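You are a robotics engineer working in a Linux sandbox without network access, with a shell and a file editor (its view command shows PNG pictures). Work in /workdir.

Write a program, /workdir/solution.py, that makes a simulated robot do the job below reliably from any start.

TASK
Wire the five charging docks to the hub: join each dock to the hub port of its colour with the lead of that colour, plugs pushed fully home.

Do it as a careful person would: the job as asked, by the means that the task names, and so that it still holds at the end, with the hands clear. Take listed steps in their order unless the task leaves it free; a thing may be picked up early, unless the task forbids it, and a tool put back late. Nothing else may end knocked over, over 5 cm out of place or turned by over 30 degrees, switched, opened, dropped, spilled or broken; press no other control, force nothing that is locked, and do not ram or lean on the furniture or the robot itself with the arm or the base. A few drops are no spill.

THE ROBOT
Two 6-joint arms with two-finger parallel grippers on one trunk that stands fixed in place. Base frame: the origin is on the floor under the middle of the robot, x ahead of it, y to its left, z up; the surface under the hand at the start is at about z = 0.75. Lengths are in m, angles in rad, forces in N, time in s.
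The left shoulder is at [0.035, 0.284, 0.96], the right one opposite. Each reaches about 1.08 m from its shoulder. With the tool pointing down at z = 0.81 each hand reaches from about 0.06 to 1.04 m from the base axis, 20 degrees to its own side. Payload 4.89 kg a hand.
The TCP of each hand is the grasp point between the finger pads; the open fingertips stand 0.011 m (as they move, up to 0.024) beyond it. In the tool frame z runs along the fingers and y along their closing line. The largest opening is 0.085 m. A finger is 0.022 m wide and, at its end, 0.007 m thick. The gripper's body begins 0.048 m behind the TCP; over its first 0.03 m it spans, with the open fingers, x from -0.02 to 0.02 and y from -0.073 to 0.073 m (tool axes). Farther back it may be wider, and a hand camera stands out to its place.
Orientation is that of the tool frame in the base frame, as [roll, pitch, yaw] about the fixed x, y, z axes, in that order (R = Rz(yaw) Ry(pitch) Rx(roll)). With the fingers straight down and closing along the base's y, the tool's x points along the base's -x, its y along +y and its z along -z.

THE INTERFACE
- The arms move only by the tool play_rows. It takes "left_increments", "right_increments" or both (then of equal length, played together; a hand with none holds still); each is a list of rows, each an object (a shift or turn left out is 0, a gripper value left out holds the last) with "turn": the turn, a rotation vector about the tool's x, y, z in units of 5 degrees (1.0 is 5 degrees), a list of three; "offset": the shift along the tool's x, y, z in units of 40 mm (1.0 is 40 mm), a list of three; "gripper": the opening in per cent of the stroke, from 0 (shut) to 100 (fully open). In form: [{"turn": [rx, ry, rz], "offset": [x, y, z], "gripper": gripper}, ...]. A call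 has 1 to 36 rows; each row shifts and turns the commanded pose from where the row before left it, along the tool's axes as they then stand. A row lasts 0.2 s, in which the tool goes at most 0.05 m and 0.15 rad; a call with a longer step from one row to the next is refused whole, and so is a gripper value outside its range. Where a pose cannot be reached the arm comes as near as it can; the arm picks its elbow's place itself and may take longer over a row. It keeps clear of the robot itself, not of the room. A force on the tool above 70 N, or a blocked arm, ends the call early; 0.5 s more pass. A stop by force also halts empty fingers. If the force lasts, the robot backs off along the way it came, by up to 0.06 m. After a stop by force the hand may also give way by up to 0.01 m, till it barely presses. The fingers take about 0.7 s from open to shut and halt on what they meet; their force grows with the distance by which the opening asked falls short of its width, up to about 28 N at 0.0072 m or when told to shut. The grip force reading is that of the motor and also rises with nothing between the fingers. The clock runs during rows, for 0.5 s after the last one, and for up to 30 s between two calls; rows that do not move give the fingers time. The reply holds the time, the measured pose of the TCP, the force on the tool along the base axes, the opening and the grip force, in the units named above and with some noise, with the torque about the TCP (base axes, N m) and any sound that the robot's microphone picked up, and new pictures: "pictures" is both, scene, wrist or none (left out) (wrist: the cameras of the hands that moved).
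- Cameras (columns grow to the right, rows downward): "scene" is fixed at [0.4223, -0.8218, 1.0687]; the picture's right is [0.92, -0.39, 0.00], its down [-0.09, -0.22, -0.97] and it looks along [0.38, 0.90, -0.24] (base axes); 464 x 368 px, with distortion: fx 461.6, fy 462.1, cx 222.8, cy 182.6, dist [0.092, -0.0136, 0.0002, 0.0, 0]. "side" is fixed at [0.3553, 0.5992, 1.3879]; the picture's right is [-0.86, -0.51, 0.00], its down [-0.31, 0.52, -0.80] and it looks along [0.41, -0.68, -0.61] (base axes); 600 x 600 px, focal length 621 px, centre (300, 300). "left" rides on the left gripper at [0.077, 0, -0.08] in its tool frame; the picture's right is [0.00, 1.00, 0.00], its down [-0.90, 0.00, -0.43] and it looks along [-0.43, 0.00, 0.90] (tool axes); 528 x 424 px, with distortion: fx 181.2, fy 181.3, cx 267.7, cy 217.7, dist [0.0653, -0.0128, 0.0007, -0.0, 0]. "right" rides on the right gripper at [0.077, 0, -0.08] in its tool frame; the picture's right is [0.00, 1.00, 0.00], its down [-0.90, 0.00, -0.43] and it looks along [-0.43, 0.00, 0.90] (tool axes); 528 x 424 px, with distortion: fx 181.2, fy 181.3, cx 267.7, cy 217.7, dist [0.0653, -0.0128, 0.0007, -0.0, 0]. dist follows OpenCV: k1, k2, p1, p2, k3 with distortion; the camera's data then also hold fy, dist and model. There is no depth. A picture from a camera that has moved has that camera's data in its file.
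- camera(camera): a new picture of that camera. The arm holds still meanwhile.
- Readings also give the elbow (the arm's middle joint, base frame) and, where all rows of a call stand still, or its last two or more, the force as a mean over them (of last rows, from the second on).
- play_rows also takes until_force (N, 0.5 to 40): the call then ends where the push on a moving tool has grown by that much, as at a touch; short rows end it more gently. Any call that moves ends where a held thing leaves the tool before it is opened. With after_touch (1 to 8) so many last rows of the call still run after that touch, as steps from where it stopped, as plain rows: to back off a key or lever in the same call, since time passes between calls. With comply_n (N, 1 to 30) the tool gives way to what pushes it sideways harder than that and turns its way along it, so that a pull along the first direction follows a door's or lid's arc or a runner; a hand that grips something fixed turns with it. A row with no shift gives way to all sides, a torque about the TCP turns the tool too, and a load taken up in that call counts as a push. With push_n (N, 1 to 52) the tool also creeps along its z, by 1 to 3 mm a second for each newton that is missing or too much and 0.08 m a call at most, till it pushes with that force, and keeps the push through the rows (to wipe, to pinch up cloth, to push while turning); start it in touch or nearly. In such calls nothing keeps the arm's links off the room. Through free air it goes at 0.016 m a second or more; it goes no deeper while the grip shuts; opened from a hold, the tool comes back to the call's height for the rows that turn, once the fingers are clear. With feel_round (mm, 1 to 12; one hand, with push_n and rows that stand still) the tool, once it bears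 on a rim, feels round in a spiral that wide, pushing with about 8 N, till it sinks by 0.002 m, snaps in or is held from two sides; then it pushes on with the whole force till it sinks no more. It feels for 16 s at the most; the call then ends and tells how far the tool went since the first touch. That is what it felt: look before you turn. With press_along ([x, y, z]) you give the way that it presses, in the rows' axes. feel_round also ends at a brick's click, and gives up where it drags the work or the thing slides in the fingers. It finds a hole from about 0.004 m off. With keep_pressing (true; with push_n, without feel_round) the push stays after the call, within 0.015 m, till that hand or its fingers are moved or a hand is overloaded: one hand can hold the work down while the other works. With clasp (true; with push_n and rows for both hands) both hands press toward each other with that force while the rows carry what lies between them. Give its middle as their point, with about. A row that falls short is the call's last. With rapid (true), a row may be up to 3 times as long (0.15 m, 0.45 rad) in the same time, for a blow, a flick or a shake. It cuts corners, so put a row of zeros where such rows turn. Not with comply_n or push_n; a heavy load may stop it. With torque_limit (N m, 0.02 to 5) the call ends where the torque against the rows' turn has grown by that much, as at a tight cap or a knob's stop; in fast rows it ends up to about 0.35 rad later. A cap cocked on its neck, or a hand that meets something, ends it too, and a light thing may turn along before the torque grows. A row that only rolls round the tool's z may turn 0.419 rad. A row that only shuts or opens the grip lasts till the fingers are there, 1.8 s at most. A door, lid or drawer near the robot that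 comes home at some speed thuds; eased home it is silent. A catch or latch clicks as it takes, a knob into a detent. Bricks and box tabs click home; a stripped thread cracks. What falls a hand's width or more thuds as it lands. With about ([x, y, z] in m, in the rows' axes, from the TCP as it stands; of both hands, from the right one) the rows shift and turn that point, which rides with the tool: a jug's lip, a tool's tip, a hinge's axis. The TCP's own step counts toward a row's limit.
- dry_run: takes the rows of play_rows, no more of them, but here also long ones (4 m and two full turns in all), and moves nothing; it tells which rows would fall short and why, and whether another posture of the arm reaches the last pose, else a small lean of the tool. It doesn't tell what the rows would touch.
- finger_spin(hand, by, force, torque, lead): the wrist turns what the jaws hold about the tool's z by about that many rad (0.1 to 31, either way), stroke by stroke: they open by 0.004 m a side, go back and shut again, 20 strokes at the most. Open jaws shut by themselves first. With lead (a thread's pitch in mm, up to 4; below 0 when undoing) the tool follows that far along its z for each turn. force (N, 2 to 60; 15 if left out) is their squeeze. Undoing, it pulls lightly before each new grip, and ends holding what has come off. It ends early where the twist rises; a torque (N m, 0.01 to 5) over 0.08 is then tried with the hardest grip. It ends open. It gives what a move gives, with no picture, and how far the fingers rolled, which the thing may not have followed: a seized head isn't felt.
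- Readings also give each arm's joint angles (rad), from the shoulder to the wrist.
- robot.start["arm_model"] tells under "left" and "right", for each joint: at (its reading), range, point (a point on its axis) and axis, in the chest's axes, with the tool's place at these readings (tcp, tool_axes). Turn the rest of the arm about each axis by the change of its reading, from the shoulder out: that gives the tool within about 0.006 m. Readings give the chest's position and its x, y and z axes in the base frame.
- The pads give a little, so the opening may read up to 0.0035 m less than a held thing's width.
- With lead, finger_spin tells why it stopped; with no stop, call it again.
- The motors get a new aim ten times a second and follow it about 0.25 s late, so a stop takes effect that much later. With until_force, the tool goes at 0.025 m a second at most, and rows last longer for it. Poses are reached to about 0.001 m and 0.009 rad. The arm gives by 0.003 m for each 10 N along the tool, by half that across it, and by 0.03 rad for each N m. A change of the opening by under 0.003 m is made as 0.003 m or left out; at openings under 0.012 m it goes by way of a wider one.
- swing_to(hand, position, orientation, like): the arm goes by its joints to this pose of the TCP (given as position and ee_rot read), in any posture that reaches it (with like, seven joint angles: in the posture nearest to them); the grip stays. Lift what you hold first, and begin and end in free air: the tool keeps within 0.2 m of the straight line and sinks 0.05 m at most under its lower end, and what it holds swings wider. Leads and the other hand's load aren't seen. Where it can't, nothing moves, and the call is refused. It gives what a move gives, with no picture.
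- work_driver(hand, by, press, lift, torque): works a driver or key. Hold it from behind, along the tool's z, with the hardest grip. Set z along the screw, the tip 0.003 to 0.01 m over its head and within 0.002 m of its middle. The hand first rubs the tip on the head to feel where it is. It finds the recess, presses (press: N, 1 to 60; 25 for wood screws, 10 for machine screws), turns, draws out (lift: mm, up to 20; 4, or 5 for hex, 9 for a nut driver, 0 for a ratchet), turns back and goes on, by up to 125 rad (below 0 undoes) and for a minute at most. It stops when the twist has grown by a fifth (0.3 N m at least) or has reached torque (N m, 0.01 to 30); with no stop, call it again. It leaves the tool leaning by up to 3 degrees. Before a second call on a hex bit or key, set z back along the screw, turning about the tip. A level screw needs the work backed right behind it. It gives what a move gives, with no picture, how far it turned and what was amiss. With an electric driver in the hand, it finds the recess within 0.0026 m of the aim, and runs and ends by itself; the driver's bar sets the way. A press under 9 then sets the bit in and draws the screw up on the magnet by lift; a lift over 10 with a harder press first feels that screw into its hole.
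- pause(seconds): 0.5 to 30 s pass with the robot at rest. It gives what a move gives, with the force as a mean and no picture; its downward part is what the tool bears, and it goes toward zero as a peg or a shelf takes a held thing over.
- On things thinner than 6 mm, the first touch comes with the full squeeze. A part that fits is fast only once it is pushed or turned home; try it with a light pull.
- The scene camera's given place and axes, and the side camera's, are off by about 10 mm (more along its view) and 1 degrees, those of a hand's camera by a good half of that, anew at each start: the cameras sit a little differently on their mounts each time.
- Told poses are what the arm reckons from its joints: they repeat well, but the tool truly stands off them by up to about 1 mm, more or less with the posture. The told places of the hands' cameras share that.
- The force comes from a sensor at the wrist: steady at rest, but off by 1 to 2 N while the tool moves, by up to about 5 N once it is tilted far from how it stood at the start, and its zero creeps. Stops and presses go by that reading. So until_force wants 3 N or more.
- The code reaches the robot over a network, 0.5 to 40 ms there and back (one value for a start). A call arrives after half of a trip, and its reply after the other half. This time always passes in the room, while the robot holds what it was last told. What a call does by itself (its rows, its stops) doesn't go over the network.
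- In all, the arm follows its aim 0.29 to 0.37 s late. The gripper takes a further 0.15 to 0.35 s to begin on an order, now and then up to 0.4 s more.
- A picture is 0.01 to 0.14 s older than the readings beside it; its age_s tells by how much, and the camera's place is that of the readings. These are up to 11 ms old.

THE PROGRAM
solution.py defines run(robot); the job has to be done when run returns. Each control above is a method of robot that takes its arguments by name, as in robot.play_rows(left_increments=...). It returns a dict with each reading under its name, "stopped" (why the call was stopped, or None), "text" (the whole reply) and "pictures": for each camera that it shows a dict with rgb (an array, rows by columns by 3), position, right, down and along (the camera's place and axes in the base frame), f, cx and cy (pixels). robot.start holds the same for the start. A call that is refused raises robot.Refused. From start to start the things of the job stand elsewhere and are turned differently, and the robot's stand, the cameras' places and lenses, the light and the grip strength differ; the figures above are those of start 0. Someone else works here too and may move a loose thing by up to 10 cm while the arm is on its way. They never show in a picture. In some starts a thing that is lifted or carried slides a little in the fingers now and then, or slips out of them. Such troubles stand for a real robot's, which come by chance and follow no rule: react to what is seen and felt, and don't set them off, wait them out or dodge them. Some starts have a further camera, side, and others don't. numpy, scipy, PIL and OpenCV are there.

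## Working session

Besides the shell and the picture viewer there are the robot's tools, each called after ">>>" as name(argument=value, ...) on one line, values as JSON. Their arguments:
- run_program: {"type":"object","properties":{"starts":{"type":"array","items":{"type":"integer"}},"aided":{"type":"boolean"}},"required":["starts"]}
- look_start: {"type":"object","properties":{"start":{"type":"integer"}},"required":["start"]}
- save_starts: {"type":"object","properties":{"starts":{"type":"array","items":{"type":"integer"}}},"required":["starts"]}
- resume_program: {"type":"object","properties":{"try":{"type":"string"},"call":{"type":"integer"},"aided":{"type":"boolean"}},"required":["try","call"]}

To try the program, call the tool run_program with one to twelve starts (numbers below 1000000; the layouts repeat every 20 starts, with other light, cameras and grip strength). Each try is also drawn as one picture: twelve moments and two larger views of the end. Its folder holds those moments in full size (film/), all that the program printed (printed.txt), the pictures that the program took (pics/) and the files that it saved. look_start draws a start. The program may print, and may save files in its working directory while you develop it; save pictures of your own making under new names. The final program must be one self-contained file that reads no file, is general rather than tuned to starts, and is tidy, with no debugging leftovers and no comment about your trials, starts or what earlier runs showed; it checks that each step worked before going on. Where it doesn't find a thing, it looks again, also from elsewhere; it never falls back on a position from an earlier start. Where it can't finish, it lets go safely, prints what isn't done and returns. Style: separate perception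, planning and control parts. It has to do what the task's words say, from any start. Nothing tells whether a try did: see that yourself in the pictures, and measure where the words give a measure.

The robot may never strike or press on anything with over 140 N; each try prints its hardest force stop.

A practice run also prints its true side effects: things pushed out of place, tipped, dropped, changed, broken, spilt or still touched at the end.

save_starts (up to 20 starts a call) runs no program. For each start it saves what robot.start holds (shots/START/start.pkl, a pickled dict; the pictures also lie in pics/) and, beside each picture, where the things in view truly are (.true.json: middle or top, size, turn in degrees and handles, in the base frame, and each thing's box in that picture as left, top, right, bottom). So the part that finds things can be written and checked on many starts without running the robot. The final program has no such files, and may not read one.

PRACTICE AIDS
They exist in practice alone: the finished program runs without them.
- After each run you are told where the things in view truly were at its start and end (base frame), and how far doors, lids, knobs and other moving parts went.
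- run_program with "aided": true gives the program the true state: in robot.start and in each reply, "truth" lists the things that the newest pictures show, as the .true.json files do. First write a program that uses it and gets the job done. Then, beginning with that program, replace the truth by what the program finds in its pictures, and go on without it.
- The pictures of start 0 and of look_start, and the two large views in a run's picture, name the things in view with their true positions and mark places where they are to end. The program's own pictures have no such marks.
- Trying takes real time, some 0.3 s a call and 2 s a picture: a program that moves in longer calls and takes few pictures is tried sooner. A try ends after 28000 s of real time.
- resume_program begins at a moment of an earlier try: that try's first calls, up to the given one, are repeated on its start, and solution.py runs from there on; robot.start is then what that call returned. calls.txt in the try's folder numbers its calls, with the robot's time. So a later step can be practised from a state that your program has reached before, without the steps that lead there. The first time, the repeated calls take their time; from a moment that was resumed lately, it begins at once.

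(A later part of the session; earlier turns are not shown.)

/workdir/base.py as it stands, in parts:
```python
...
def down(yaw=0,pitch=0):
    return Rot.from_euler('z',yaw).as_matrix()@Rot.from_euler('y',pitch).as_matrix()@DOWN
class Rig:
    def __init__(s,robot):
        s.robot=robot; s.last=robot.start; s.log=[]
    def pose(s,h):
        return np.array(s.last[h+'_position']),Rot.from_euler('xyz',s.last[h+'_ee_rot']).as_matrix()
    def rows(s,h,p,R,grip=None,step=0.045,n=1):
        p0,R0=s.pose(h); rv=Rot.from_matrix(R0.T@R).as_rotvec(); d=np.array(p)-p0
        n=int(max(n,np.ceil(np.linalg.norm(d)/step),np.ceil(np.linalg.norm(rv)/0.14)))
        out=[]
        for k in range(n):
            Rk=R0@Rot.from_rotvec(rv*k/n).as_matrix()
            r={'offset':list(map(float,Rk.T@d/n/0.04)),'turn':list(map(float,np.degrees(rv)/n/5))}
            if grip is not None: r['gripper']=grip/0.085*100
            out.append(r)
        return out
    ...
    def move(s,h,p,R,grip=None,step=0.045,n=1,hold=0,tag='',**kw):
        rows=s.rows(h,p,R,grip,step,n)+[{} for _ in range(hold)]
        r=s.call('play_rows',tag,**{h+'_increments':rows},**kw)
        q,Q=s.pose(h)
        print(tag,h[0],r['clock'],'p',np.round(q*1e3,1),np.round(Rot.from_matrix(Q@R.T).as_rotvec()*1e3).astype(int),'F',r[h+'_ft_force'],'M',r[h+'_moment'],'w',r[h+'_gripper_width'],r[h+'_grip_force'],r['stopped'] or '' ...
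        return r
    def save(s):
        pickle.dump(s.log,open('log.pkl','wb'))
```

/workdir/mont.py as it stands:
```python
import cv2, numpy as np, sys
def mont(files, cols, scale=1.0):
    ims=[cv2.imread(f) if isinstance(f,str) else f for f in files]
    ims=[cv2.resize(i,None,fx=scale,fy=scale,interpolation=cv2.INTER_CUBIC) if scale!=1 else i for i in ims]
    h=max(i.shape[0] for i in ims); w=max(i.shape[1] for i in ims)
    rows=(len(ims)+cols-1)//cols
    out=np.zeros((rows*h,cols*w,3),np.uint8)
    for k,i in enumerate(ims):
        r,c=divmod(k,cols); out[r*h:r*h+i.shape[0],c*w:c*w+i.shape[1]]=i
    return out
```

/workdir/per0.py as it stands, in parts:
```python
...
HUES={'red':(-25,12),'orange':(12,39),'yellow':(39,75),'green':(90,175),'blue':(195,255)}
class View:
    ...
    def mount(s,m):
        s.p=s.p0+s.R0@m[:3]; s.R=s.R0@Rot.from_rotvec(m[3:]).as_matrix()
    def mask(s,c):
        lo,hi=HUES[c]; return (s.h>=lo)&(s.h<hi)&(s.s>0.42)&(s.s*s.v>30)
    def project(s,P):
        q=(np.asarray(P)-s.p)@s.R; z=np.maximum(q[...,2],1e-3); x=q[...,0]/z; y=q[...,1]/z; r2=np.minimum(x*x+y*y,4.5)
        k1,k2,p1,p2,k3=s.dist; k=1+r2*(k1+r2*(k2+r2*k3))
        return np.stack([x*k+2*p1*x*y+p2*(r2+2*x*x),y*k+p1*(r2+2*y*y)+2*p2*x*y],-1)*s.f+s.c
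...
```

```bash
cd /workdir; cat runs/004_start0/log.txt
```

```text
above l 2.7 p [780.8 121.8 809.9] [-2  2  0] F [-0.7, 0.0, 0.2] M [-0.01, -0.11, 0.0] w 0.0259 0.0  
low l 3.6 p [781.  122.5 780. ] [-2  2  0] F [-0.2, 0.4, 0.2] M [-0.08, -0.03, 0.0] w 0.0259 0.0  
touch l 6.3 p [781.2 122.1 773.8] [ 6 -2  0] F [-0.1, 0.9, 1.5] M [-0.08, -0.04, -0.01] w 0.0259 0.1 stopped in row 11 (left hand): the force on the tool changed by as much as was asked; the commanded pose now lies on the row's line, as far along as the tool got ["stopped in row 11 (left hand): the force on the tool changed by as much as was asked; the commanded pose now lies on the row's line, as far along as the tool got"]
up l 7.4 p [781.  122.1 774.7] [-2  2  0] F [-0.8, 0.4, 0.8] M [-0.06, -0.12, 0.01] w 0.0259 0.1  
grip l 9.1 p [781.  122.  774.7] [-2  2  0] F [-0.5, 0.2, 0.6] M [-0.04, -0.08, 0.01] w 0.0128 28.3  
lift l 10.2 p [780.7 121.8 820.1] [ 4 -3  0] F [-0.3, -0.3, 0.0] M [0.04, -0.05, 0.0] w 0.0128 27.5  
carry l 12.0 p [860.2 274.5 819.7] [ 0 -2  0] F [-0.7, 0.4, 0.6] M [-0.07, -0.11, 0.02] w 0.0128 27.9  
near l 13.1 p [869.9 275.2 808.4] [ 0 -2  0] F [-0.5, 0.6, 0.2] M [-0.11, -0.08, 0.01] w 0.0128 28.1  
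step873.0 l 14.4 p [873.1 274.8 809. ] [ 0 -2  0] F [-0.7, 0.2, -0.2] M [-0.05, -0.1, -0.01] w 0.0128 27.5  
step874.0 l 15.7 p [873.9 275.4 809. ] [ 0 -2  0] F [0.0, 0.7, 0.0] M [-0.11, 0.0, -0.01] w 0.0128 27.6  
step875.0 l 17.0 p [874.7 274.9 809. ] [ 0 -2  0] F [-0.6, 0.2, 0.3] M [-0.04, -0.09, -0.01] w 0.0128 27.8  
step876.0 l 18.3 p [876.4 275.3 808.6] [ 4  7 -2] F [-0.8, 0.1, -0.6] M [-0.12, -0.12, -0.01] w 0.0128 27.9  
step877.0 l 19.5 p [876.9 275.2 808.6] [-8  5  1] F [-2.2, 1.1, -2.7] M [-0.09, -0.03, 0.02] w 0.0128 28.3  
step878.0 l 20.8 p [877.4 274.8 808.6] [6 0 0] F [-2.9, 1.0, -3.5] M [-0.08, 0.05, 0.01] w 0.0128 27.2  
step879.0 l 22.1 p [878.4 274.6 808.7] [-2  2 -1] F [-5.2, 0.2, -4.2] M [-0.11, 0.1, -0.01] w 0.0128 28.0  
step880.0 l 23.4 p [878.9 274.5 808.8] [ 0  4 -1] F [-8.2, 0.9, -3.5] M [-0.06, 0.1, 0.02] w 0.0128 27.7  
step881.0 l 24.6 p [880.5 274.9 808.6] [ 0  0 -2] F [-11.0, 0.7, -3.2] M [-0.15, 0.19, -0.01] w 0.0128 27.8  
step882.0 l 25.9 p [882.3 275.  808.7] [-2  0 -2] F [-10.2, -0.7, -4.2] M [-0.15, 0.17, -0.02] w 0.0128 27.7  
step883.0 l 27.2 p [882.3 274.9 808.7] [ 0  2 -2] F [-11.8, 0.2, -4.1] M [-0.11, 0.14, -0.01] w 0.0128 27.7  
step884.0 l 28.5 p [883.8 275.2 808.6] [-2  2 -2] F [-12.2, -1.1, -3.7] M [-0.09, 0.19, 0.01] w 0.0128 28.2  ['heard: snap']
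step885.0 l 29.8 p [884.  275.  808.8] [2 9 2] F [-15.0, -1.5, -4.8] M [-0.05, 0.23, -0.13] w 0.0128 27.6  
step886.0 l 31.0 p [883.9 275.1 808.7] [0 5 2] F [-21.4, 1.4, -3.9] M [-0.07, 0.33, -0.01] w 0.0128 28.2  
step887.0 l 32.3 p [884.  274.9 808.7] [ 6  7 -1] F [-33.1, -0.1, -2.2] M [-0.04, 0.45, 0.02] w 0.0128 28.2  
open l 34.6 p [888.  273.  810.1] [ -7 -17  -1] F [-16.6, -3.0, -2.4] M [-0.13, 0.3, 0.0] w 0.0259 0.1  
away l 35.7 p [892.5 275.1 862.7] [  2 -18   2] F [0.1, -0.1, 0.1] M [0.02, 0.0, 0.0] w 0.0259 0.0  
park l 37.9 p [750. 300. 920.] [ 4 -1  2] F [0.3, 0.6, -0.3] M [-0.08, 0.03, 0.0] w 0.0851 0.0  
above r 40.4 p [ 739.3 -269.2  810.1] [ 0  0 -1] F [-0.1, -0.1, 1.6] M [0.0, -0.05, 0.01] w 0.0256 0.0  
low r 41.3 p [ 739.8 -269.3  780.2] [ 2 -1 -1] F [-0.3, -0.1, 1.0] M [0.01, -0.06, 0.0] w 0.0256 0.1  
touch r 44.2 p [ 739.4 -269.3  773.1] [ 0  0 -1] F [0.3, 0.4, 1.4] M [-0.07, 0.01, 0.01] w 0.0256 0.0 stopped in row 11 (right hand): the force on the tool changed by as much as was asked; the commanded pose now lies on the row's line, as far along as the tool got ["stopped in row 11 (right hand): the force on the tool changed by as much as was asked; the commanded pose now lies on the row's line, as far along as the tool got"]
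up r 45.2 p [ 739.5 -269.3  774.1] [ 0  0 -1] F [-0.1, 0.4, 0.5] M [-0.09, -0.02, 0.01] w 0.0256 0.1  
grip r 46.9 p [ 739.5 -269.3  774.2] [ 2 -1  7] F [0.1, -0.2, 0.8] M [0.0, -0.01, 0.0] w 0.0164 27.9  
lift r 48.0 p [ 739.2 -269.2  819.1] [ 0  0 -2] F [-0.8, 0.3, 0.4] M [-0.04, -0.13, -0.02] w 0.0164 27.0  
carry r 49.9 p [ 860.  -164.5  817.9] [-2  4  4] F [-1.2, 0.1, 0.7] M [0.0, -0.2, 0.0] w 0.0164 27.3  
near r 51.0 p [ 870.7 -165.7  808.6] [-4 -5 -6] F [-1.0, 0.0, 1.1] M [-0.03, -0.15, 0.01] w 0.0164 27.8  
step873.0 r 52.3 p [ 873.  -164.8  808.5] [1 4 4] F [-0.2, -0.1, 0.8] M [-0.02, -0.04, -0.01] w 0.0164 27.5  
step874.0 r 53.5 p [ 873.9 -165.5  808.5] [1 4 4] F [-0.6, -0.2, 1.1] M [0.0, -0.09, 0.0] w 0.0164 27.7  
step875.0 r 54.8 p [ 875.5 -164.5  808.3] [-4 -5 -6] F [-0.1, -0.9, 0.2] M [0.11, -0.02, 0.0] w 0.0164 27.8  
step876.0 r 56.1 p [ 875.1 -164.9  807.7] [ 3 -2  1] F [-0.8, 0.0, 0.9] M [-0.03, -0.11, 0.0] w 0.0164 27.8  
step877.0 r 57.4 p [ 876.9 -165.6  807.9] [3 0 2] F [-1.7, 0.3, -1.9] M [-0.01, -0.06, 0.01] w 0.0164 27.9  
step878.0 r 58.7 p [ 877.7 -165.2  807.8] [4 1 0] F [-2.4, -2.3, -2.2] M [0.11, 0.0, -0.01] w 0.0164 27.5  
step879.0 r 59.9 p [ 878.4 -164.8  807.9] [-9  5 -2] F [-5.2, -1.3, -2.1] M [-0.12, 0.09, -0.02] w 0.0164 28.5  
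step880.0 r 61.2 p [ 879.  -165.4  807.9] [ 2  2 -2] F [-8.3, -1.9, -2.7] M [0.01, 0.16, -0.01] w 0.0164 28.2  
step881.0 r 62.5 p [ 879.5 -165.4  808. ] [ 2  5 -2] F [-11.7, -3.3, -2.8] M [-0.06, 0.2, -0.02] w 0.0164 28.0  
step882.0 r 63.8 p [ 881.5 -165.5  808. ] [-4  7  4] F [-14.2, -5.0, -4.0] M [-0.05, 0.36, -0.09] w 0.0164 27.7  
step883.0 r 65.0 p [ 884.2 -165.3  807.8] [-2  0 -3] F [-10.7, -4.6, -4.8] M [-0.08, 0.23, -0.08] w 0.0164 27.4  
step884.0 r 66.3 p [ 884.2 -165.3  807.9] [-4  0 -4] F [-9.4, -5.5, -6.3] M [-0.07, 0.18, -0.08] w 0.0164 28.0  
step885.0 r 67.6 p [ 884.4 -165.4  807.9] [2 3 2] F [-14.8, -8.0, -5.7] M [-0.12, 0.22, -0.15] w 0.0164 27.7  
step886.0 r 68.9 p [ 886.1 -165.4  807.8] [ 2  0 -2] F [-13.2, -7.1, -6.2] M [-0.2, 0.24, -0.06] w 0.0164 27.3  ['heard: snap']
step887.0 r 70.2 p [ 886.1 -165.3  807.9] [-6  0  2] F [-15.7, -9.0, -6.9] M [-0.17, 0.28, -0.22] w 0.0164 28.3  
step888.0 r 71.4 p [ 886.1 -165.3  807.8] [ 2 -1 -1] F [-20.2, -10.8, -6.7] M [-0.32, 0.35, -0.03] w 0.0164 27.3  
step889.0 r 72.7 p [ 886.3 -165.3  808. ] [1 7 1] F [-29.6, -11.6, -5.4] M [-0.29, 0.48, -0.05] w 0.0164 27.7  
step890.0 r 74.0 p [ 888.9 -165.2  808.5] [-2  7  1] F [-35.2, -14.2, -4.8] M [-0.22, 0.38, -0.03] w 0.0164 28.0  
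open r 76.3 p [ 888.9 -161.3  807.8] [ 9  2 -1] F [-32.9, -4.3, -5.5] M [-0.15, 0.5, -0.06] w 0.0265 0.0  
away r 77.4 p [ 897.2 -161.   863.7] [  4 -32   1] F [0.0, 0.3, 0.7] M [-0.07, -0.02, -0.01] w 0.0265 0.0  
park r 79.2 p [ 749.7 -300.9  920.5] [ 2 -9 -1] F [0.1, -0.2, 0.2] M [-0.01, 0.01, 0.02] w 0.0851 0.0  
```

```bash
cd /workdir; python3 -c "
from mont import *
import pickle
L=pickle.load(open('runs/004_start0/log.pkl','rb'))
ims=[];big=[]
for t,r in L:
    for h in ('left','right'):
        if h in r['pictures'] and t not in('park',):
            if t in ('lift','carry','away') and ((h=='right')!=(r['clock']>39)): continue
            im=r['pictures'][h]['rgb'][225:345,215:325,::-1].copy(); im=cv2.resize(im,None,fx=2.8,fy=2.8,interpolation=cv2.INTER_CUBIC); cv2.putText(im,t,(3,18),0,0.6,(255,255,255),2); ims.append(im)
    if t in('away','park') and 'side' in r['pictures']: big.append(r['pictures']['side']['rgb'][...,::-1])
cv2.imwrite('v/a.png',mont(ims,6))
print([(t,list(r['pictures'])) for t,r in L if t=='park'])
"
```

```text
[('park', ['scene', 'left']), ('park', ['scene', 'right'])]
```

View /workdir/v/a.png

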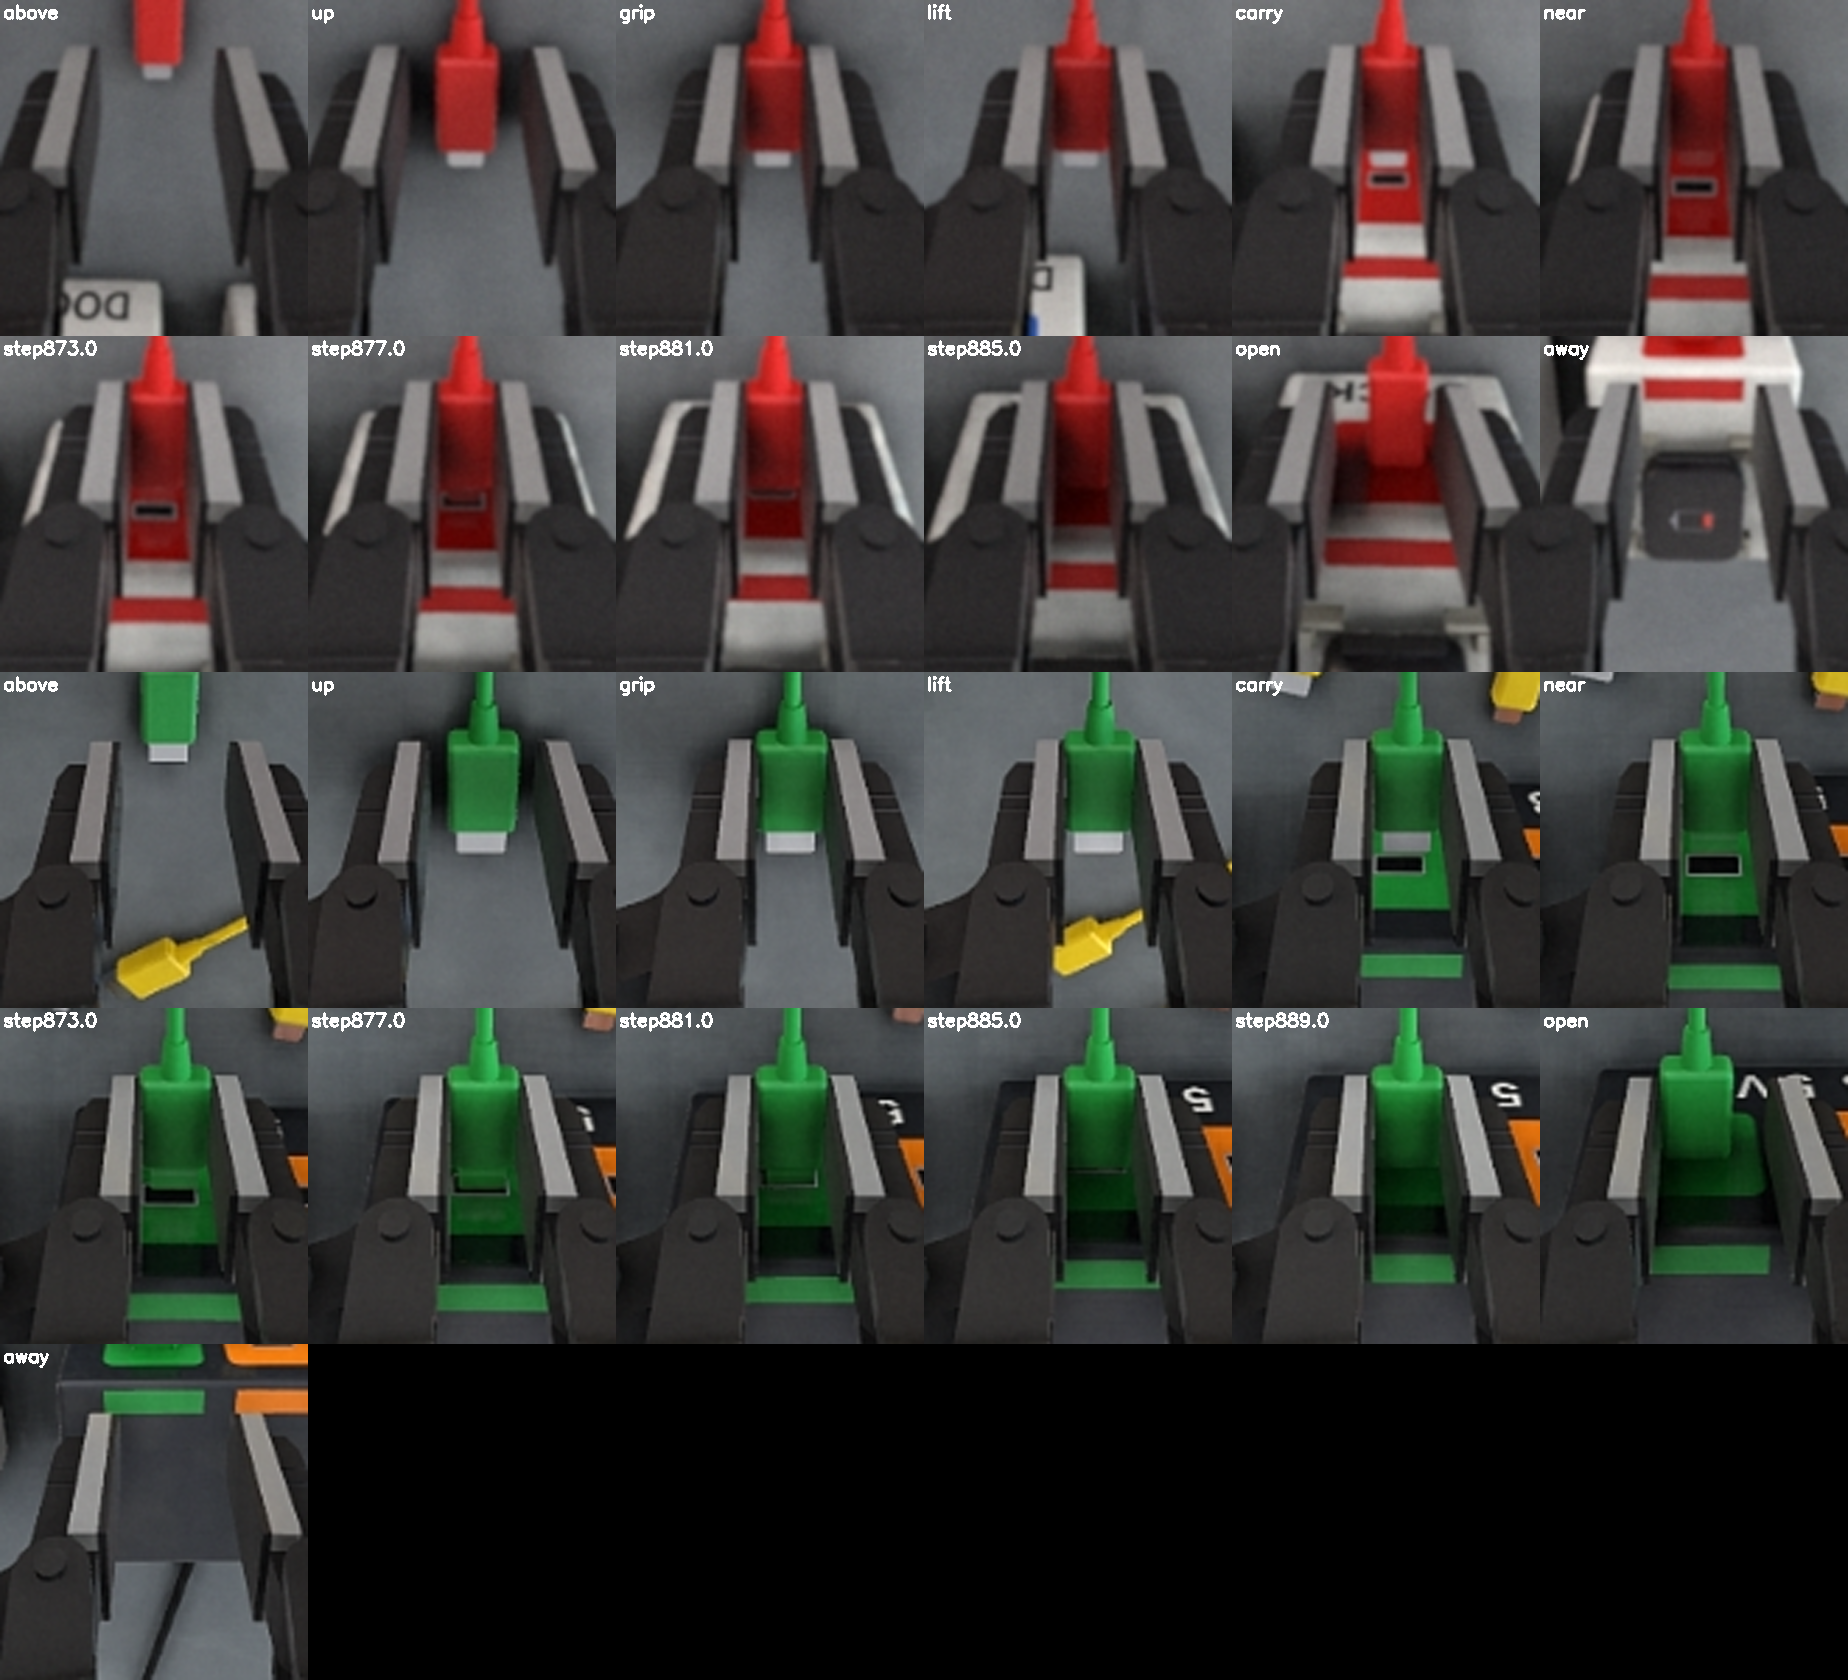

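View /workdir/runs/004_start0/film.png

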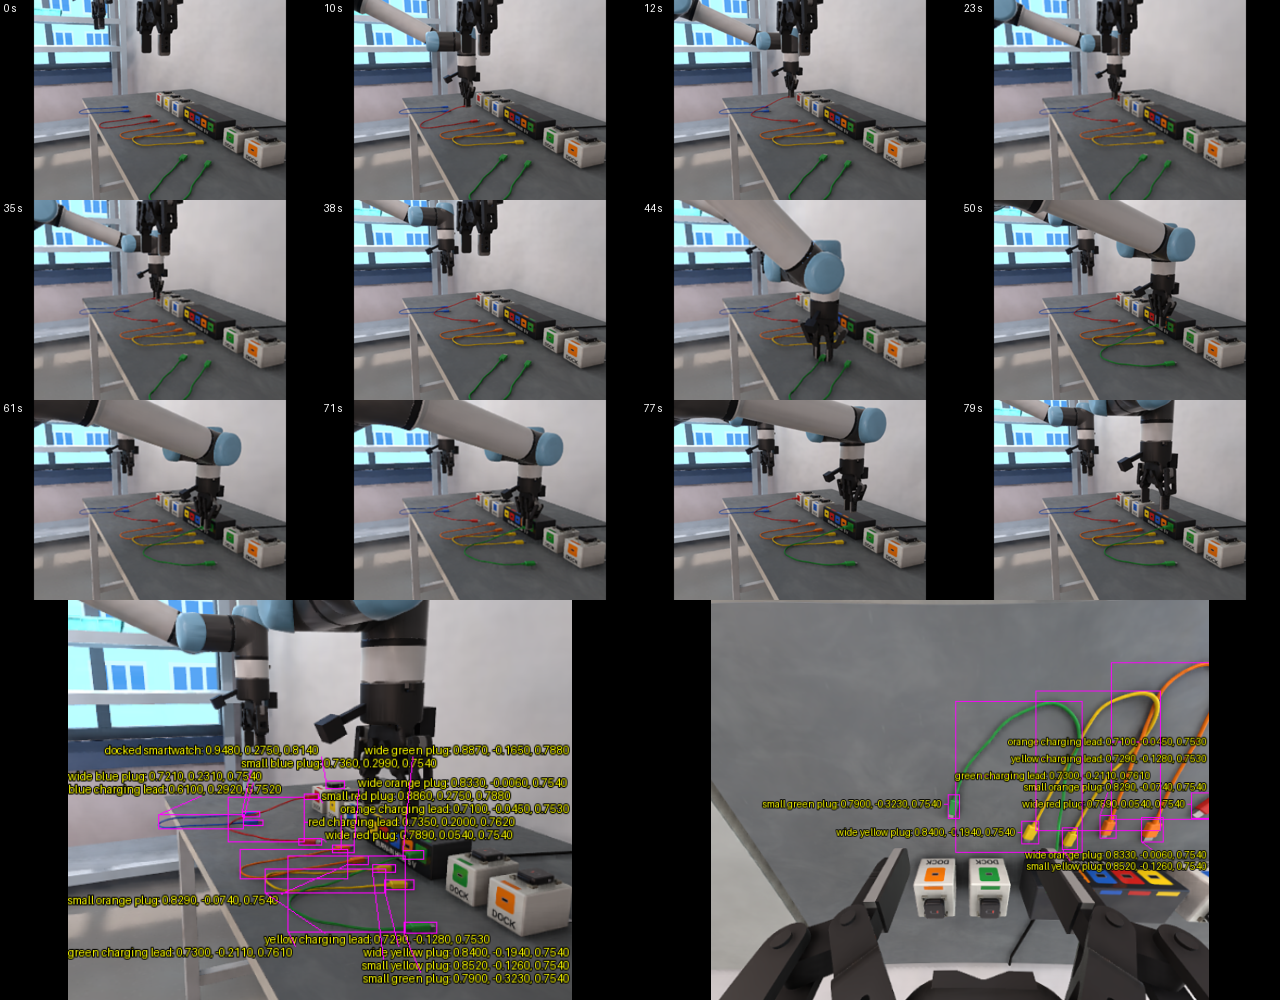

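```bash
cd /workdir; python3 - <<'E'
s=open('base.py').read()
s=s.replace("s.log=[]","s.log=[]; s.cmd={h:s.pose(h) for h in ('left','right')}")
s=s.replace("p0,R0=s.pose(h); rv","p0,R0=s.cmd[h]; rv")
s=s.replace("        q,Q=s.pose(h)\n","""        q,Q=s.pose(h)
        p=np.array(p,float)
        if r['stopped']:
            p0=s.cmd[h][0]; d=p-p0; s.cmd[h]=(p0+d*((q-p0)@d)/(d@d),R)
        else: s.cmd[h]=(p,R)
""")
s=s.replace("r['stopped'] or ''","(r['stopped'] or '')[:17]").replace("'left joints',","'stopped','left joints',")
open('base.py','w').write(s)
E
cat base.py > solution.py; cat >> solution.py <<'E'
def run(robot):
    g=Rig(robot)
    T={t['name']:t for t in robot.start['truth']}
    for h,name,py in (('left','small red plug',0.275),('right','wide green plug',-0.165)):
        t=T[name]; yaw=np.radians(t['yaw']+90); c=np.array(t['centre']); R=down(yaw); d=np.array([np.cos(yaw),np.sin(yaw),0])
        c=c-0.002*d
        g.move(h,[c[0],c[1],0.81],R,grip=0.026,hold=2,tag='above')
        g.move(h,[c[0],c[1],0.7745],R,tag='low')
        p,_=g.pose(h)
        g.move(h,g.cmd[h][0],R,grip=0,hold=4,pictures='wrist',tag='grip')
        dz=p[2]-0.754
        g.move(h,p+[0,0,0.045],R,pictures='wrist',tag='lift')
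        g.move(h,[0.86,py,0.788+dz],down(),step=0.03,tag='carry')
        for dy,ez in [(0,0),(0,-1),(1,0),(-1,0),(0,1),(0,-2),(2,0),(-2,0),(0,2),(0,-3),(3,0),(-3,0),(0,3)]:
            q=np.array([0.872,py+dy*1e-3,0.788+dz+ez*1e-3])
            g.move(h,q,down(),hold=2,pictures='wrist',tag='pre %d %d'%(dy,ez))
            g.move(h,q+[0.010,0,0],down(),step=0.002,hold=2,tag='   in')
            g.move(h,q,down(),step=0.003,tag='   out')
        g.move(h,[0.85,py,0.776],down(),grip=0.026,hold=3,pictures='wrist',tag='open')
        g.move(h,[0.75,0.3 if h=='left' else -0.3,0.92],down(),tag='park')
    g.save()
E
```

```text
(no output)
```

>>> run_program(starts=[0], aided=true)

```text
start 0: the program ran to its end; ended at 154 s after 92 calls; force stops 0; side effects: none; picture: runs/005_start0/film.png
truly, at the start (base frame, m): blue charging lead middle [0.61, 0.292, 0.752]; wide blue plug middle [0.721, 0.231, 0.754], turned -103.0 degrees; small blue plug middle [0.736, 0.299, 0.754], turned -103.0 degrees; red charging lead middle [0.663, 0.085, 0.752]; wide red plug middle [0.786, 0.053, 0.754], turned -89.0 degrees; small red plug middle [0.783, 0.122, 0.754], turned -89.0 degrees; orange charging lead middle [0.71, -0.045, 0.753]; wide orange plug middle [0.833, -0.006, 0.754], turned -86.0 degrees; small orange plug middle [0.829, -0.074, 0.754], turned -90.0 degrees; yellow charging lead middle [0.729, -0.128, 0.753]; wide yellow plug middle [0.84, -0.194, 0.754], turned -105.0 degrees; small yellow plug middle [0.852, -0.126, 0.754], turned -100.0 degrees; green charging lead middle [0.667, -0.372, 0.752]; wide green plug middle [0.741, -0.268, 0.754], turned -51.0 degrees; small green plug middle [0.784, -0.324, 0.754], turned -51.0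 degrees; docked smartwatch middle [0.948, -0.355, 0.814], turned -90.0 degrees
truly, at the end (base frame, m): blue charging lead middle [0.61, 0.292, 0.752]; wide blue plug middle [0.721, 0.231, 0.754], turned -103.0 degrees; small blue plug middle [0.736, 0.299, 0.754], turned -103.0 degrees; red charging lead middle [0.719, 0.199, 0.753]; wide red plug middle [0.789, 0.055, 0.754], turned -129.0 degrees; small red plug middle [0.858, 0.275, 0.754], turned -85.0 degrees; orange charging lead middle [0.71, -0.045, 0.753]; wide orange plug middle [0.833, -0.006, 0.754], turned -86.0 degrees; small orange plug middle [0.829, -0.074, 0.754], turned -90.0 degrees; yellow charging lead middle [0.729, -0.128, 0.753]; wide yellow plug middle [0.838, -0.2, 0.754], turned -110.0 degrees; small yellow plug middle [0.852, -0.126, 0.754], turned -101.0 degrees; green charging lead middle [0.714, -0.204, 0.753]; wide green plug middle [0.856, -0.164, 0.754], turned -90.0 degrees; small green plug middle [0.792, -0.323, 0.754], turned -120.0 degrees; docked smartwatch middle [0.948, 0.275, 0.814], turned -90.0 degrees
```

```bash
cd /workdir; grep -v out runs/005_start0/log.txt | sed 's/ M .*w / /'
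```

```text
above l 2.7 p [780.8 121.8 809.9] [-2  2  0] F [-0.7, 0.0, 0.2] 0.0259 0.0  
low l 3.6 p [780.8 121.5 774.3] [-2  2  0] F [0.0, 0.3, -0.1] 0.0259 0.1  
grip l 5.7 p [780.8 121.5 774.1] [-2  2  0] F [-0.2, 0.3, 0.5] 0.0128 28.1  
lift l 6.5 p [780.5 121.8 818.7] [-2  3  0] F [-0.3, 0.3, 0.3] 0.0128 27.8  
carry l 8.4 p [860.  274.6 808. ] [-2  3  1] F [-0.3, -0.1, 0.3] 0.0128 27.3  
pre 0 0 l 9.7 p [871.7 275.  808.3] [-2  3  1] F [-0.6, 0.5, 0.6] 0.0128 27.6  
   in l 12.0 p [879.3 274.4 808.3] [-2 10  0] F [-8.8, -0.6, 2.5] 0.0128 27.8  
pre 0 -1 l 14.7 p [872.3 275.2 807.9] [-2  3 -1] F [-0.1, 0.4, 0.4] 0.0128 27.9  
   in l 17.0 p [879.7 274.5 808. ] [ 1 10  3] F [-9.8, 1.0, 3.9] 0.0128 27.9  
pre 1 0 l 19.8 p [872.4 275.3 808.5] [-2  4  1] F [-0.1, 0.2, 0.3] 0.0128 27.8  
   in l 22.1 p [879.5 275.3 808. ] [-2 12 -1] F [-10.7, 0.0, 2.1] 0.0128 27.4  
pre -1 0 l 24.8 p [872.5 273.7 808.6] [-2  3  0] F [-0.1, 0.5, 0.0] 0.0128 27.4  
   in l 27.1 p [879.4 274.3 808.1] [ 0 12  2] F [-10.6, 1.5, 2.4] 0.0128 28.3  
pre 0 1 l 29.9 p [873.  274.8 808.8] [-2  4  0] F [0.7, 0.7, -0.1] 0.0128 28.1  
   in l 32.1 p [879.8 274.5 808.6] [-2 14  0] F [-9.0, 1.1, 0.0] 0.0128 27.9  
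pre 0 -2 l 34.9 p [872.7 275.  806.2] [-2  3  0] F [0.0, 0.7, 0.1] 0.0128 27.6  
   in l 37.2 p [877.6 274.7 806.9] [ 0 19  0] F [-18.3, 1.6, 4.0] 0.0128 27.6  
pre 2 0 l 39.9 p [873.  276.9 808.4] [-2  3  0] F [-0.2, 0.2, 0.5] 0.0128 27.8  
   in l 42.2 p [877.5 276.4 809. ] [-1 18  4] F [-18.5, 1.8, 5.5] 0.0128 27.2  
pre -2 0 l 45.0 p [873.  272.8 808.4] [-2  3 -1] F [-0.5, 0.4, -0.1] 0.0128 28.2  
   in l 47.2 p [877.6 272.5 809.2] [ 1 21  0] F [-23.0, 2.8, 6.4] 0.0128 27.9  
pre 0 2 l 50.0 p [873.4 274.2 810.6] [-2  3  1] F [0.0, 0.4, 0.2] 0.0128 28.3  
   in l 52.3 p [877.7 274.7 811.4] [ 0 21  1] F [-22.9, 2.5, 6.2] 0.0128 27.7  
pre 0 -3 l 55.0 p [873.6 275.  805.1] [-2  3  1] F [-0.9, 0.4, 0.7] 0.0128 27.7  
   in l 57.3 p [877.6 274.9 805.9] [ 1 25  0] F [-22.9, 1.4, 5.0] 0.0128 27.7  
pre 3 0 l 60.1 p [873.8 277.2 808.3] [-2  3  0] F [-0.4, 0.2, 0.4] 0.0128 27.6  
   in l 62.4 p [877.5 277.6 809.3] [ 0 23  2] F [-24.0, 1.0, 6.0] 0.0128 27.7  
pre -3 0 l 65.1 p [873.9 271.5 808.2] [-2  3 -1] F [0.1, 0.5, 0.1] 0.0128 27.5  
   in l 67.4 p [877.5 272.1 809.3] [-1 23 -2] F [-23.8, 1.1, 6.4] 0.0128 28.3  
pre 0 3 l 70.2 p [874.4 274.8 811.1] [-2  3 -1] F [-0.3, 0.7, 0.0] 0.0128 27.9  
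   in l 72.4 p [877.6 274.6 812.1] [ 1 23  0] F [-23.1, 1.5, 5.7] 0.0128 27.6  
open l 75.4 p [852.5 274.9 776.1] [-2  3  0] F [0.2, 0.0, 0.3] 0.0259 0.1  
park l 77.0 p [752.4 299.7 920.3] [-2  2  0] F [-0.3, 0.4, 0.2] 0.0259 0.0  
above r 79.5 p [ 739.6 -268.8  810. ] [ 1 -2  0] F [-0.1, -0.6, -0.1] 0.0259 0.1  
low r 80.4 p [ 739.6 -268.9  775.1] [ 1 -2  0] F [-0.1, -0.6, 0.9] 0.0259 0.0  
grip r 82.7 p [ 739.5 -268.9  775. ] [ 1 -2  0] F [-0.5, -0.2, 1.2] 0.0164 27.6  
lift r 83.7 p [ 739.3 -268.9  820.4] [ 2  0 -2] F [-1.1, -0.4, -0.1] 0.0164 27.6  
carry r 85.6 p [ 859.2 -163.9  809.6] [-2  2  6] F [-0.9, -0.3, 0.3] 0.0164 28.3  
pre 0 0 r 86.9 p [ 871.4 -164.8  809.7] [-2  0  6] F [-0.7, 0.6, 0.5] 0.0164 27.4  
   in r 89.2 p [ 879.5 -165.3  809.1] [-5  9  4] F [-7.7, -3.1, 0.9] 0.0164 28.0  
pre 0 -1 r 91.9 p [ 871.6 -164.8  808.6] [-2  0  6] F [0.1, 0.0, 0.6] 0.0164 28.0  
   in r 94.2 p [ 879.5 -165.3  808.9] [-6  7  4] F [-8.6, -2.3, 2.7] 0.0164 28.6  
pre 1 0 r 97.0 p [ 871.8 -163.2  809.9] [-2  0  6] F [0.3, 0.1, 1.0] 0.0164 28.3  
   in r 99.2 p [ 878.  -163.4  810.1] [-4 14  5] F [-15.7, -1.6, 3.4] 0.0164 27.5  
pre -1 0 r 102.0 p [ 872.2 -165.7  809.7] [-2  0  6] F [-0.1, 0.1, 0.3] 0.0164 27.6  
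   in r 104.3 p [ 880.1 -165.5  809.1] [-2  9  5] F [-7.8, 0.9, 0.4] 0.0164 27.6  
pre 0 1 r 107.0 p [ 873.  -164.4  810.6] [-2  0  6] F [-0.5, 0.5, -0.2] 0.0164 28.3  
   in r 109.3 p [ 880.1 -165.3  810. ] [-6 10  4] F [-8.6, -2.8, 1.0] 0.0164 27.5  
pre 0 -2 r 112.0 p [ 872.5 -164.5  807.6] [-2  0  6] F [-0.4, -0.2, 0.6] 0.0164 28.3  
   in r 114.3 p [ 878.5 -164.7  808.2] [-4 14  4] F [-15.5, -2.6, 3.2] 0.0164 27.8  
pre 2 0 r 117.1 p [ 873.  -162.2  809.8] [-2  0  5] F [0.1, -0.5, 0.9] 0.0164 27.4  
   in r 119.4 p [ 878.  -162.4  809.7] [-4 18  7] F [-18.0, -1.8, 3.4] 0.0164 28.1  
pre -2 0 r 122.1 p [ 873.2 -166.1  809.4] [-2  0  6] F [0.0, 0.4, 0.7] 0.0164 28.1  
   in r 124.4 p [ 880.4 -166.   809.7] [-2  9  6] F [-9.8, -0.2, 2.6] 0.0164 28.2  
pre 0 2 r 127.2 p [ 873.4 -164.   811.8] [-2  0  6] F [-0.2, -0.2, 1.0] 0.0164 27.5  
   in r 129.4 p [ 880.4 -165.5  810.8] [-4 10  4] F [-9.6, -2.9, 0.7] 0.0164 27.6  
pre 0 -3 r 132.2 p [ 873.2 -164.2  806.9] [-2  0  6] F [-0.5, 0.0, 0.6] 0.0164 27.8  
   in r 134.5 p [ 878.1 -164.1  806.7] [-4 18  2] F [-17.6, -1.2, 4.1] 0.0164 27.4  
pre 3 0 r 137.2 p [ 873.8 -161.2  810.1] [-2  0  6] F [-0.3, 0.0, 0.0] 0.0164 27.7  
   in r 139.5 p [ 878.  -161.3  809.5] [-2 21  7] F [-20.3, -0.9, 4.1] 0.0164 27.7  
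pre -3 0 r 142.3 p [ 873.6 -167.2  810.1] [-2  0  6] F [-0.9, 0.0, -0.1] 0.0164 28.3  
   in r 144.5 p [ 881.2 -166.2  810.4] [2 7 8] F [-9.8, 2.5, 4.4] 0.0164 27.2  
pre 0 3 r 147.3 p [ 874.2 -164.4  813. ] [-2  0  6] F [-0.3, 0.5, 1.2] 0.0164 28.2  
   in r 149.6 p [ 880.8 -165.7  811.1] [-4 14  4] F [-10.3, -2.0, -0.3] 0.0164 27.5  
open r 152.5 p [ 852.3 -164.4  776.4] [-2  0  6] F [0.0, 0.2, 0.9] 0.0265 0.0  
park r 154.4 p [ 752.  -299.7  920.4] [1 0 6] F [-0.3, 0.0, 0.2] 0.0265 0.2  
```

```bash
cd /workdir; df -h . | tail -1; cat > t2.py <<'E'
from per0 import *
from mont import mont
np.set_printoptions(precision=2,suppress=True,linewidth=160)
MT={(0,'left'):[-1.4243,2.8334,8.8782,3.5615,-1.9593,-9.0151],(0,'right'):[-6.0163,-5.5916,3.452,-8.561,-5.4273,4.9913],(13,'left'):[4.8094,-3.8818,-0.2414,2.4039,-0.3911,-2.4583],(13,'right'):[2.406,6.0935,4.1287,0.3606,-0.3378,-8.6531],(8,'left'):[-2.302,0.7645,-4.9679,-5.0137,-7.0094,9.0811],(8,'right'):[-1.5071,-0.2495,-0.9869,-0.254,-9.0366,2.8763]}
def cover(v,c):
    lo,hi=HUES[c]; C=np.ptp(v.rgb,axis=2)*((v.h>=lo-3)&(v.h<hi+3))
    ref=np.maximum(cv2.dilate(cv2.GaussianBlur(C*v.mask(c),(0,0),0.8),np.ones((5,5))),50)
    return np.clip((C/ref-0.2)/0.6,0,1)
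SG=np.array([[a,b,c] for a in (0,1) for b in (-1,1) for c in (-1,1)],float)
def sdist(v,p,R,g,U):
    L,w,h,r,r0,r1,rc=g
    P=np.c_[-r-(L-2*r)*SG[:,0],SG[:,1]*(w/2-r),SG[:,2]*(h/2-r)]@R.T+p
    uv=v.project(P); hull=uv[cv2.convexHull(uv.astype(np.float32),returnPoints=False)[:,0]]
    e=np.roll(hull,-1,0)-hull; n=np.c_[e[:,1],-e[:,0]]/np.linalg.norm(e,axis=1)[:,None]
    mid=p-R[:,0]*L/2; sc=np.linalg.norm(v.project(mid+v.R[:,0]*1e-3)-v.project(mid))*1e3
    d=(U@n.T-(hull*n).sum(1)).max(1)-r*sc
    for x0,x1,a,b in((-L,-0.035,r0,r1),(-0.035,-0.05,rc,rc)):
        A,B=v.project(p+np.outer([x0,x1],R[:,0])); t=np.clip((U-A)@(B-A)/((B-A)@(B-A)),0,1)
        d=np.minimum(d,np.linalg.norm(U-A-t[:,None]*(B-A),axis=1)-(a+(b-a)*t)*sc)
    return d
for s in (0,8,13):
  L=pickle.load(open(f'runs/003_start{s}/log.pkl','rb'))
  T={t['name']:t for _,r in L for t in r['truth']}
  for h,names in (('left',['wide red plug','small red plug']),('right',['wide yellow plug','small yellow plug'])):
    V=[View(r['pictures'][h]) for t,r in L if t==h]
    for v in V: v.mount(np.array(MT[s,h])*1e-3)
    for name in names:
        t=T[name]; k,c,_=name.split(); yaw=np.radians(t['yaw']+90); R0=Rot.from_euler('z',yaw).as_matrix(); p0=np.array(t['centre'])+R0[:,0]*(0.013 if k=='wide' else 0.014)
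        g0=np.array([0.026,0.016 if k=='wide' else 0.013,0.008,0.001,0.0033,0.0023,0.0019]); D=[]
        for v in V:
            uv=v.project(p0-R0[:,0]*0.013)
            if np.linalg.norm(uv-v.c)>150 or uv[1]>232: continue
            U=np.stack(np.meshgrid(np.arange(-45,46),np.arange(-45,46)),-1).reshape(-1,2)+np.round(uv).astype(int)
            U=U[(sdist(v,p0,R0,g0,U)<5)&(np.linalg.norm(U-v.project(p0-R0[:,0]*0.05),axis=1)>9)]
            D.append((v,U,cover(v,c)[U[:,1],U[:,0]]))
        if len(D)<3: continue
        def res(x):
            g=g0+x[6:]*1e-3; R=R0@Rot.from_rotvec(x[3:6]*0.02).as_matrix()
            return np.concatenate([np.clip(0.5-sdist(v,p0+x[:3]*1e-3,R,g,U)/1.6,0,1)-y for v,U,y in D]+[x*0.1])
        r=least_squares(res,np.zeros(13),diff_step=None,loss='soft_l1',f_scale=0.3)
        print(s,name,len(D),'dp',r.x[:3],'deg',np.degrees(r.x[3:6]*0.02),'g',g0*1e3+r.x[6:],'rms',r.fun.std().round(3))
E
python3 t2.py; python3 -c "
import pickle
L=pickle.load(open('runs/004_start0/log.pkl','rb'))
for t,r in L:
    if 'snap' in r['text']: print(r.keys()); print(r['text'][-300:]); break"
```

```text
/dev/vda        252G  1.7G   80G   2% /
0 wide red plug 7 dp [-0.38 -0.4  -0.11] deg [ 0.78 -0.57  0.12] g [26.23 17.    8.73  2.05  4.4   2.85  2.32] rms 0.072
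0 small red plug 9 dp [ 0.29  0.56 -0.03] deg [ 0.72 -0.43  0.16] g [26.04 13.41  8.44  1.75  4.37  2.82  2.2 ] rms 0.081
0 wide yellow plug 11 dp [-0.31 -0.77 -0.78] deg [ 0.68 -0.52 -0.74] g [25.16 16.38  8.3   1.23  4.35  2.64  2.24] rms 0.065
0 small yellow plug 7 dp [ 0.21 -0.98 -0.62] deg [-1.23 -0.43 -0.49] g [25.49 13.16  8.15  1.49  4.34  2.74  2.27] rms 0.059
8 small red plug 6 dp [0.34 0.15 0.36] deg [-3.18 -0.08 -0.37] g [25.69 12.95  8.14  1.46  4.19  2.66  2.22] rms 0.07
8 wide yellow plug 10 dp [0.07 0.16 0.36] deg [-0.53 -0.8  -0.09] g [25.84 16.65  8.64  1.78  4.3   2.74  2.22] rms 0.068
8 small yellow plug 10 dp [0.63 0.38 0.27] deg [-1.66 -0.04 -0.09] g [25.84 13.38  8.16  1.68  4.46  2.81  2.26] rms 0.064
13 wide red plug 3 dp [ 0.32 -0.4   1.54] deg [-0.62  0.   -0.12] g [25.76 16.41  7.85  1.7   4.13  2.75  2.15] rms 0.056
13 small red plug 7 dp [ 0.05 -0.26  1.17] deg [-1.26 -0.37  0.47] g [24.84 12.72  8.09  0.99  4.56  2.66  2.35] rms 0.081
13 wide yellow plug 7 dp [ 0.68 -0.19  0.78] deg [ 1.07 -1.11  0.22] g [26.35 17.06  8.33  2.44  4.2   2.8   2.17] rms 0.069
13 small yellow plug 5 dp [0.48 0.44 0.6 ] deg [-1.38 -0.44  0.43] g [25.38 12.44  7.78  0.68  4.31  2.65  2.25] rms 0.075
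dict_keys(['stopped', 'text', 'clock', 'left_position', 'left_ee_rot', 'left_ft_force', 'left_mean force', 'left_moment', 'left_gripper_width', 'left_grip_force', 'left_joint angles', 'left_elbow', 'right_position', 'right_ee_rot', 'right_ft_force', 'right_mean force', 'right_moment', 'right_gripper_width', 'right_grip_force', 'right_joint angles', 'right_elbow', "left joints allow a turn about the tool's z of", 'chest position', 'chest axes', 'heard', 'truth', 'pictures'])
orce: 0.1
right_joint angles: [-0.136, 0.14, 0.0, 1.642, 1.782, 1.576, -0.136]
right_elbow: [0.119, -0.4209, 1.3809]
left joints allow a turn about the tool's z of: [2.967, -2.967]
chest position: [-0.0001, 0.0, 0.96]
chest axes: [[1.0, 0.0, 0.0001], [0.0, 1.0, 0.0], [-0.0001, 0.0, 1.0]]
heard: snap
```

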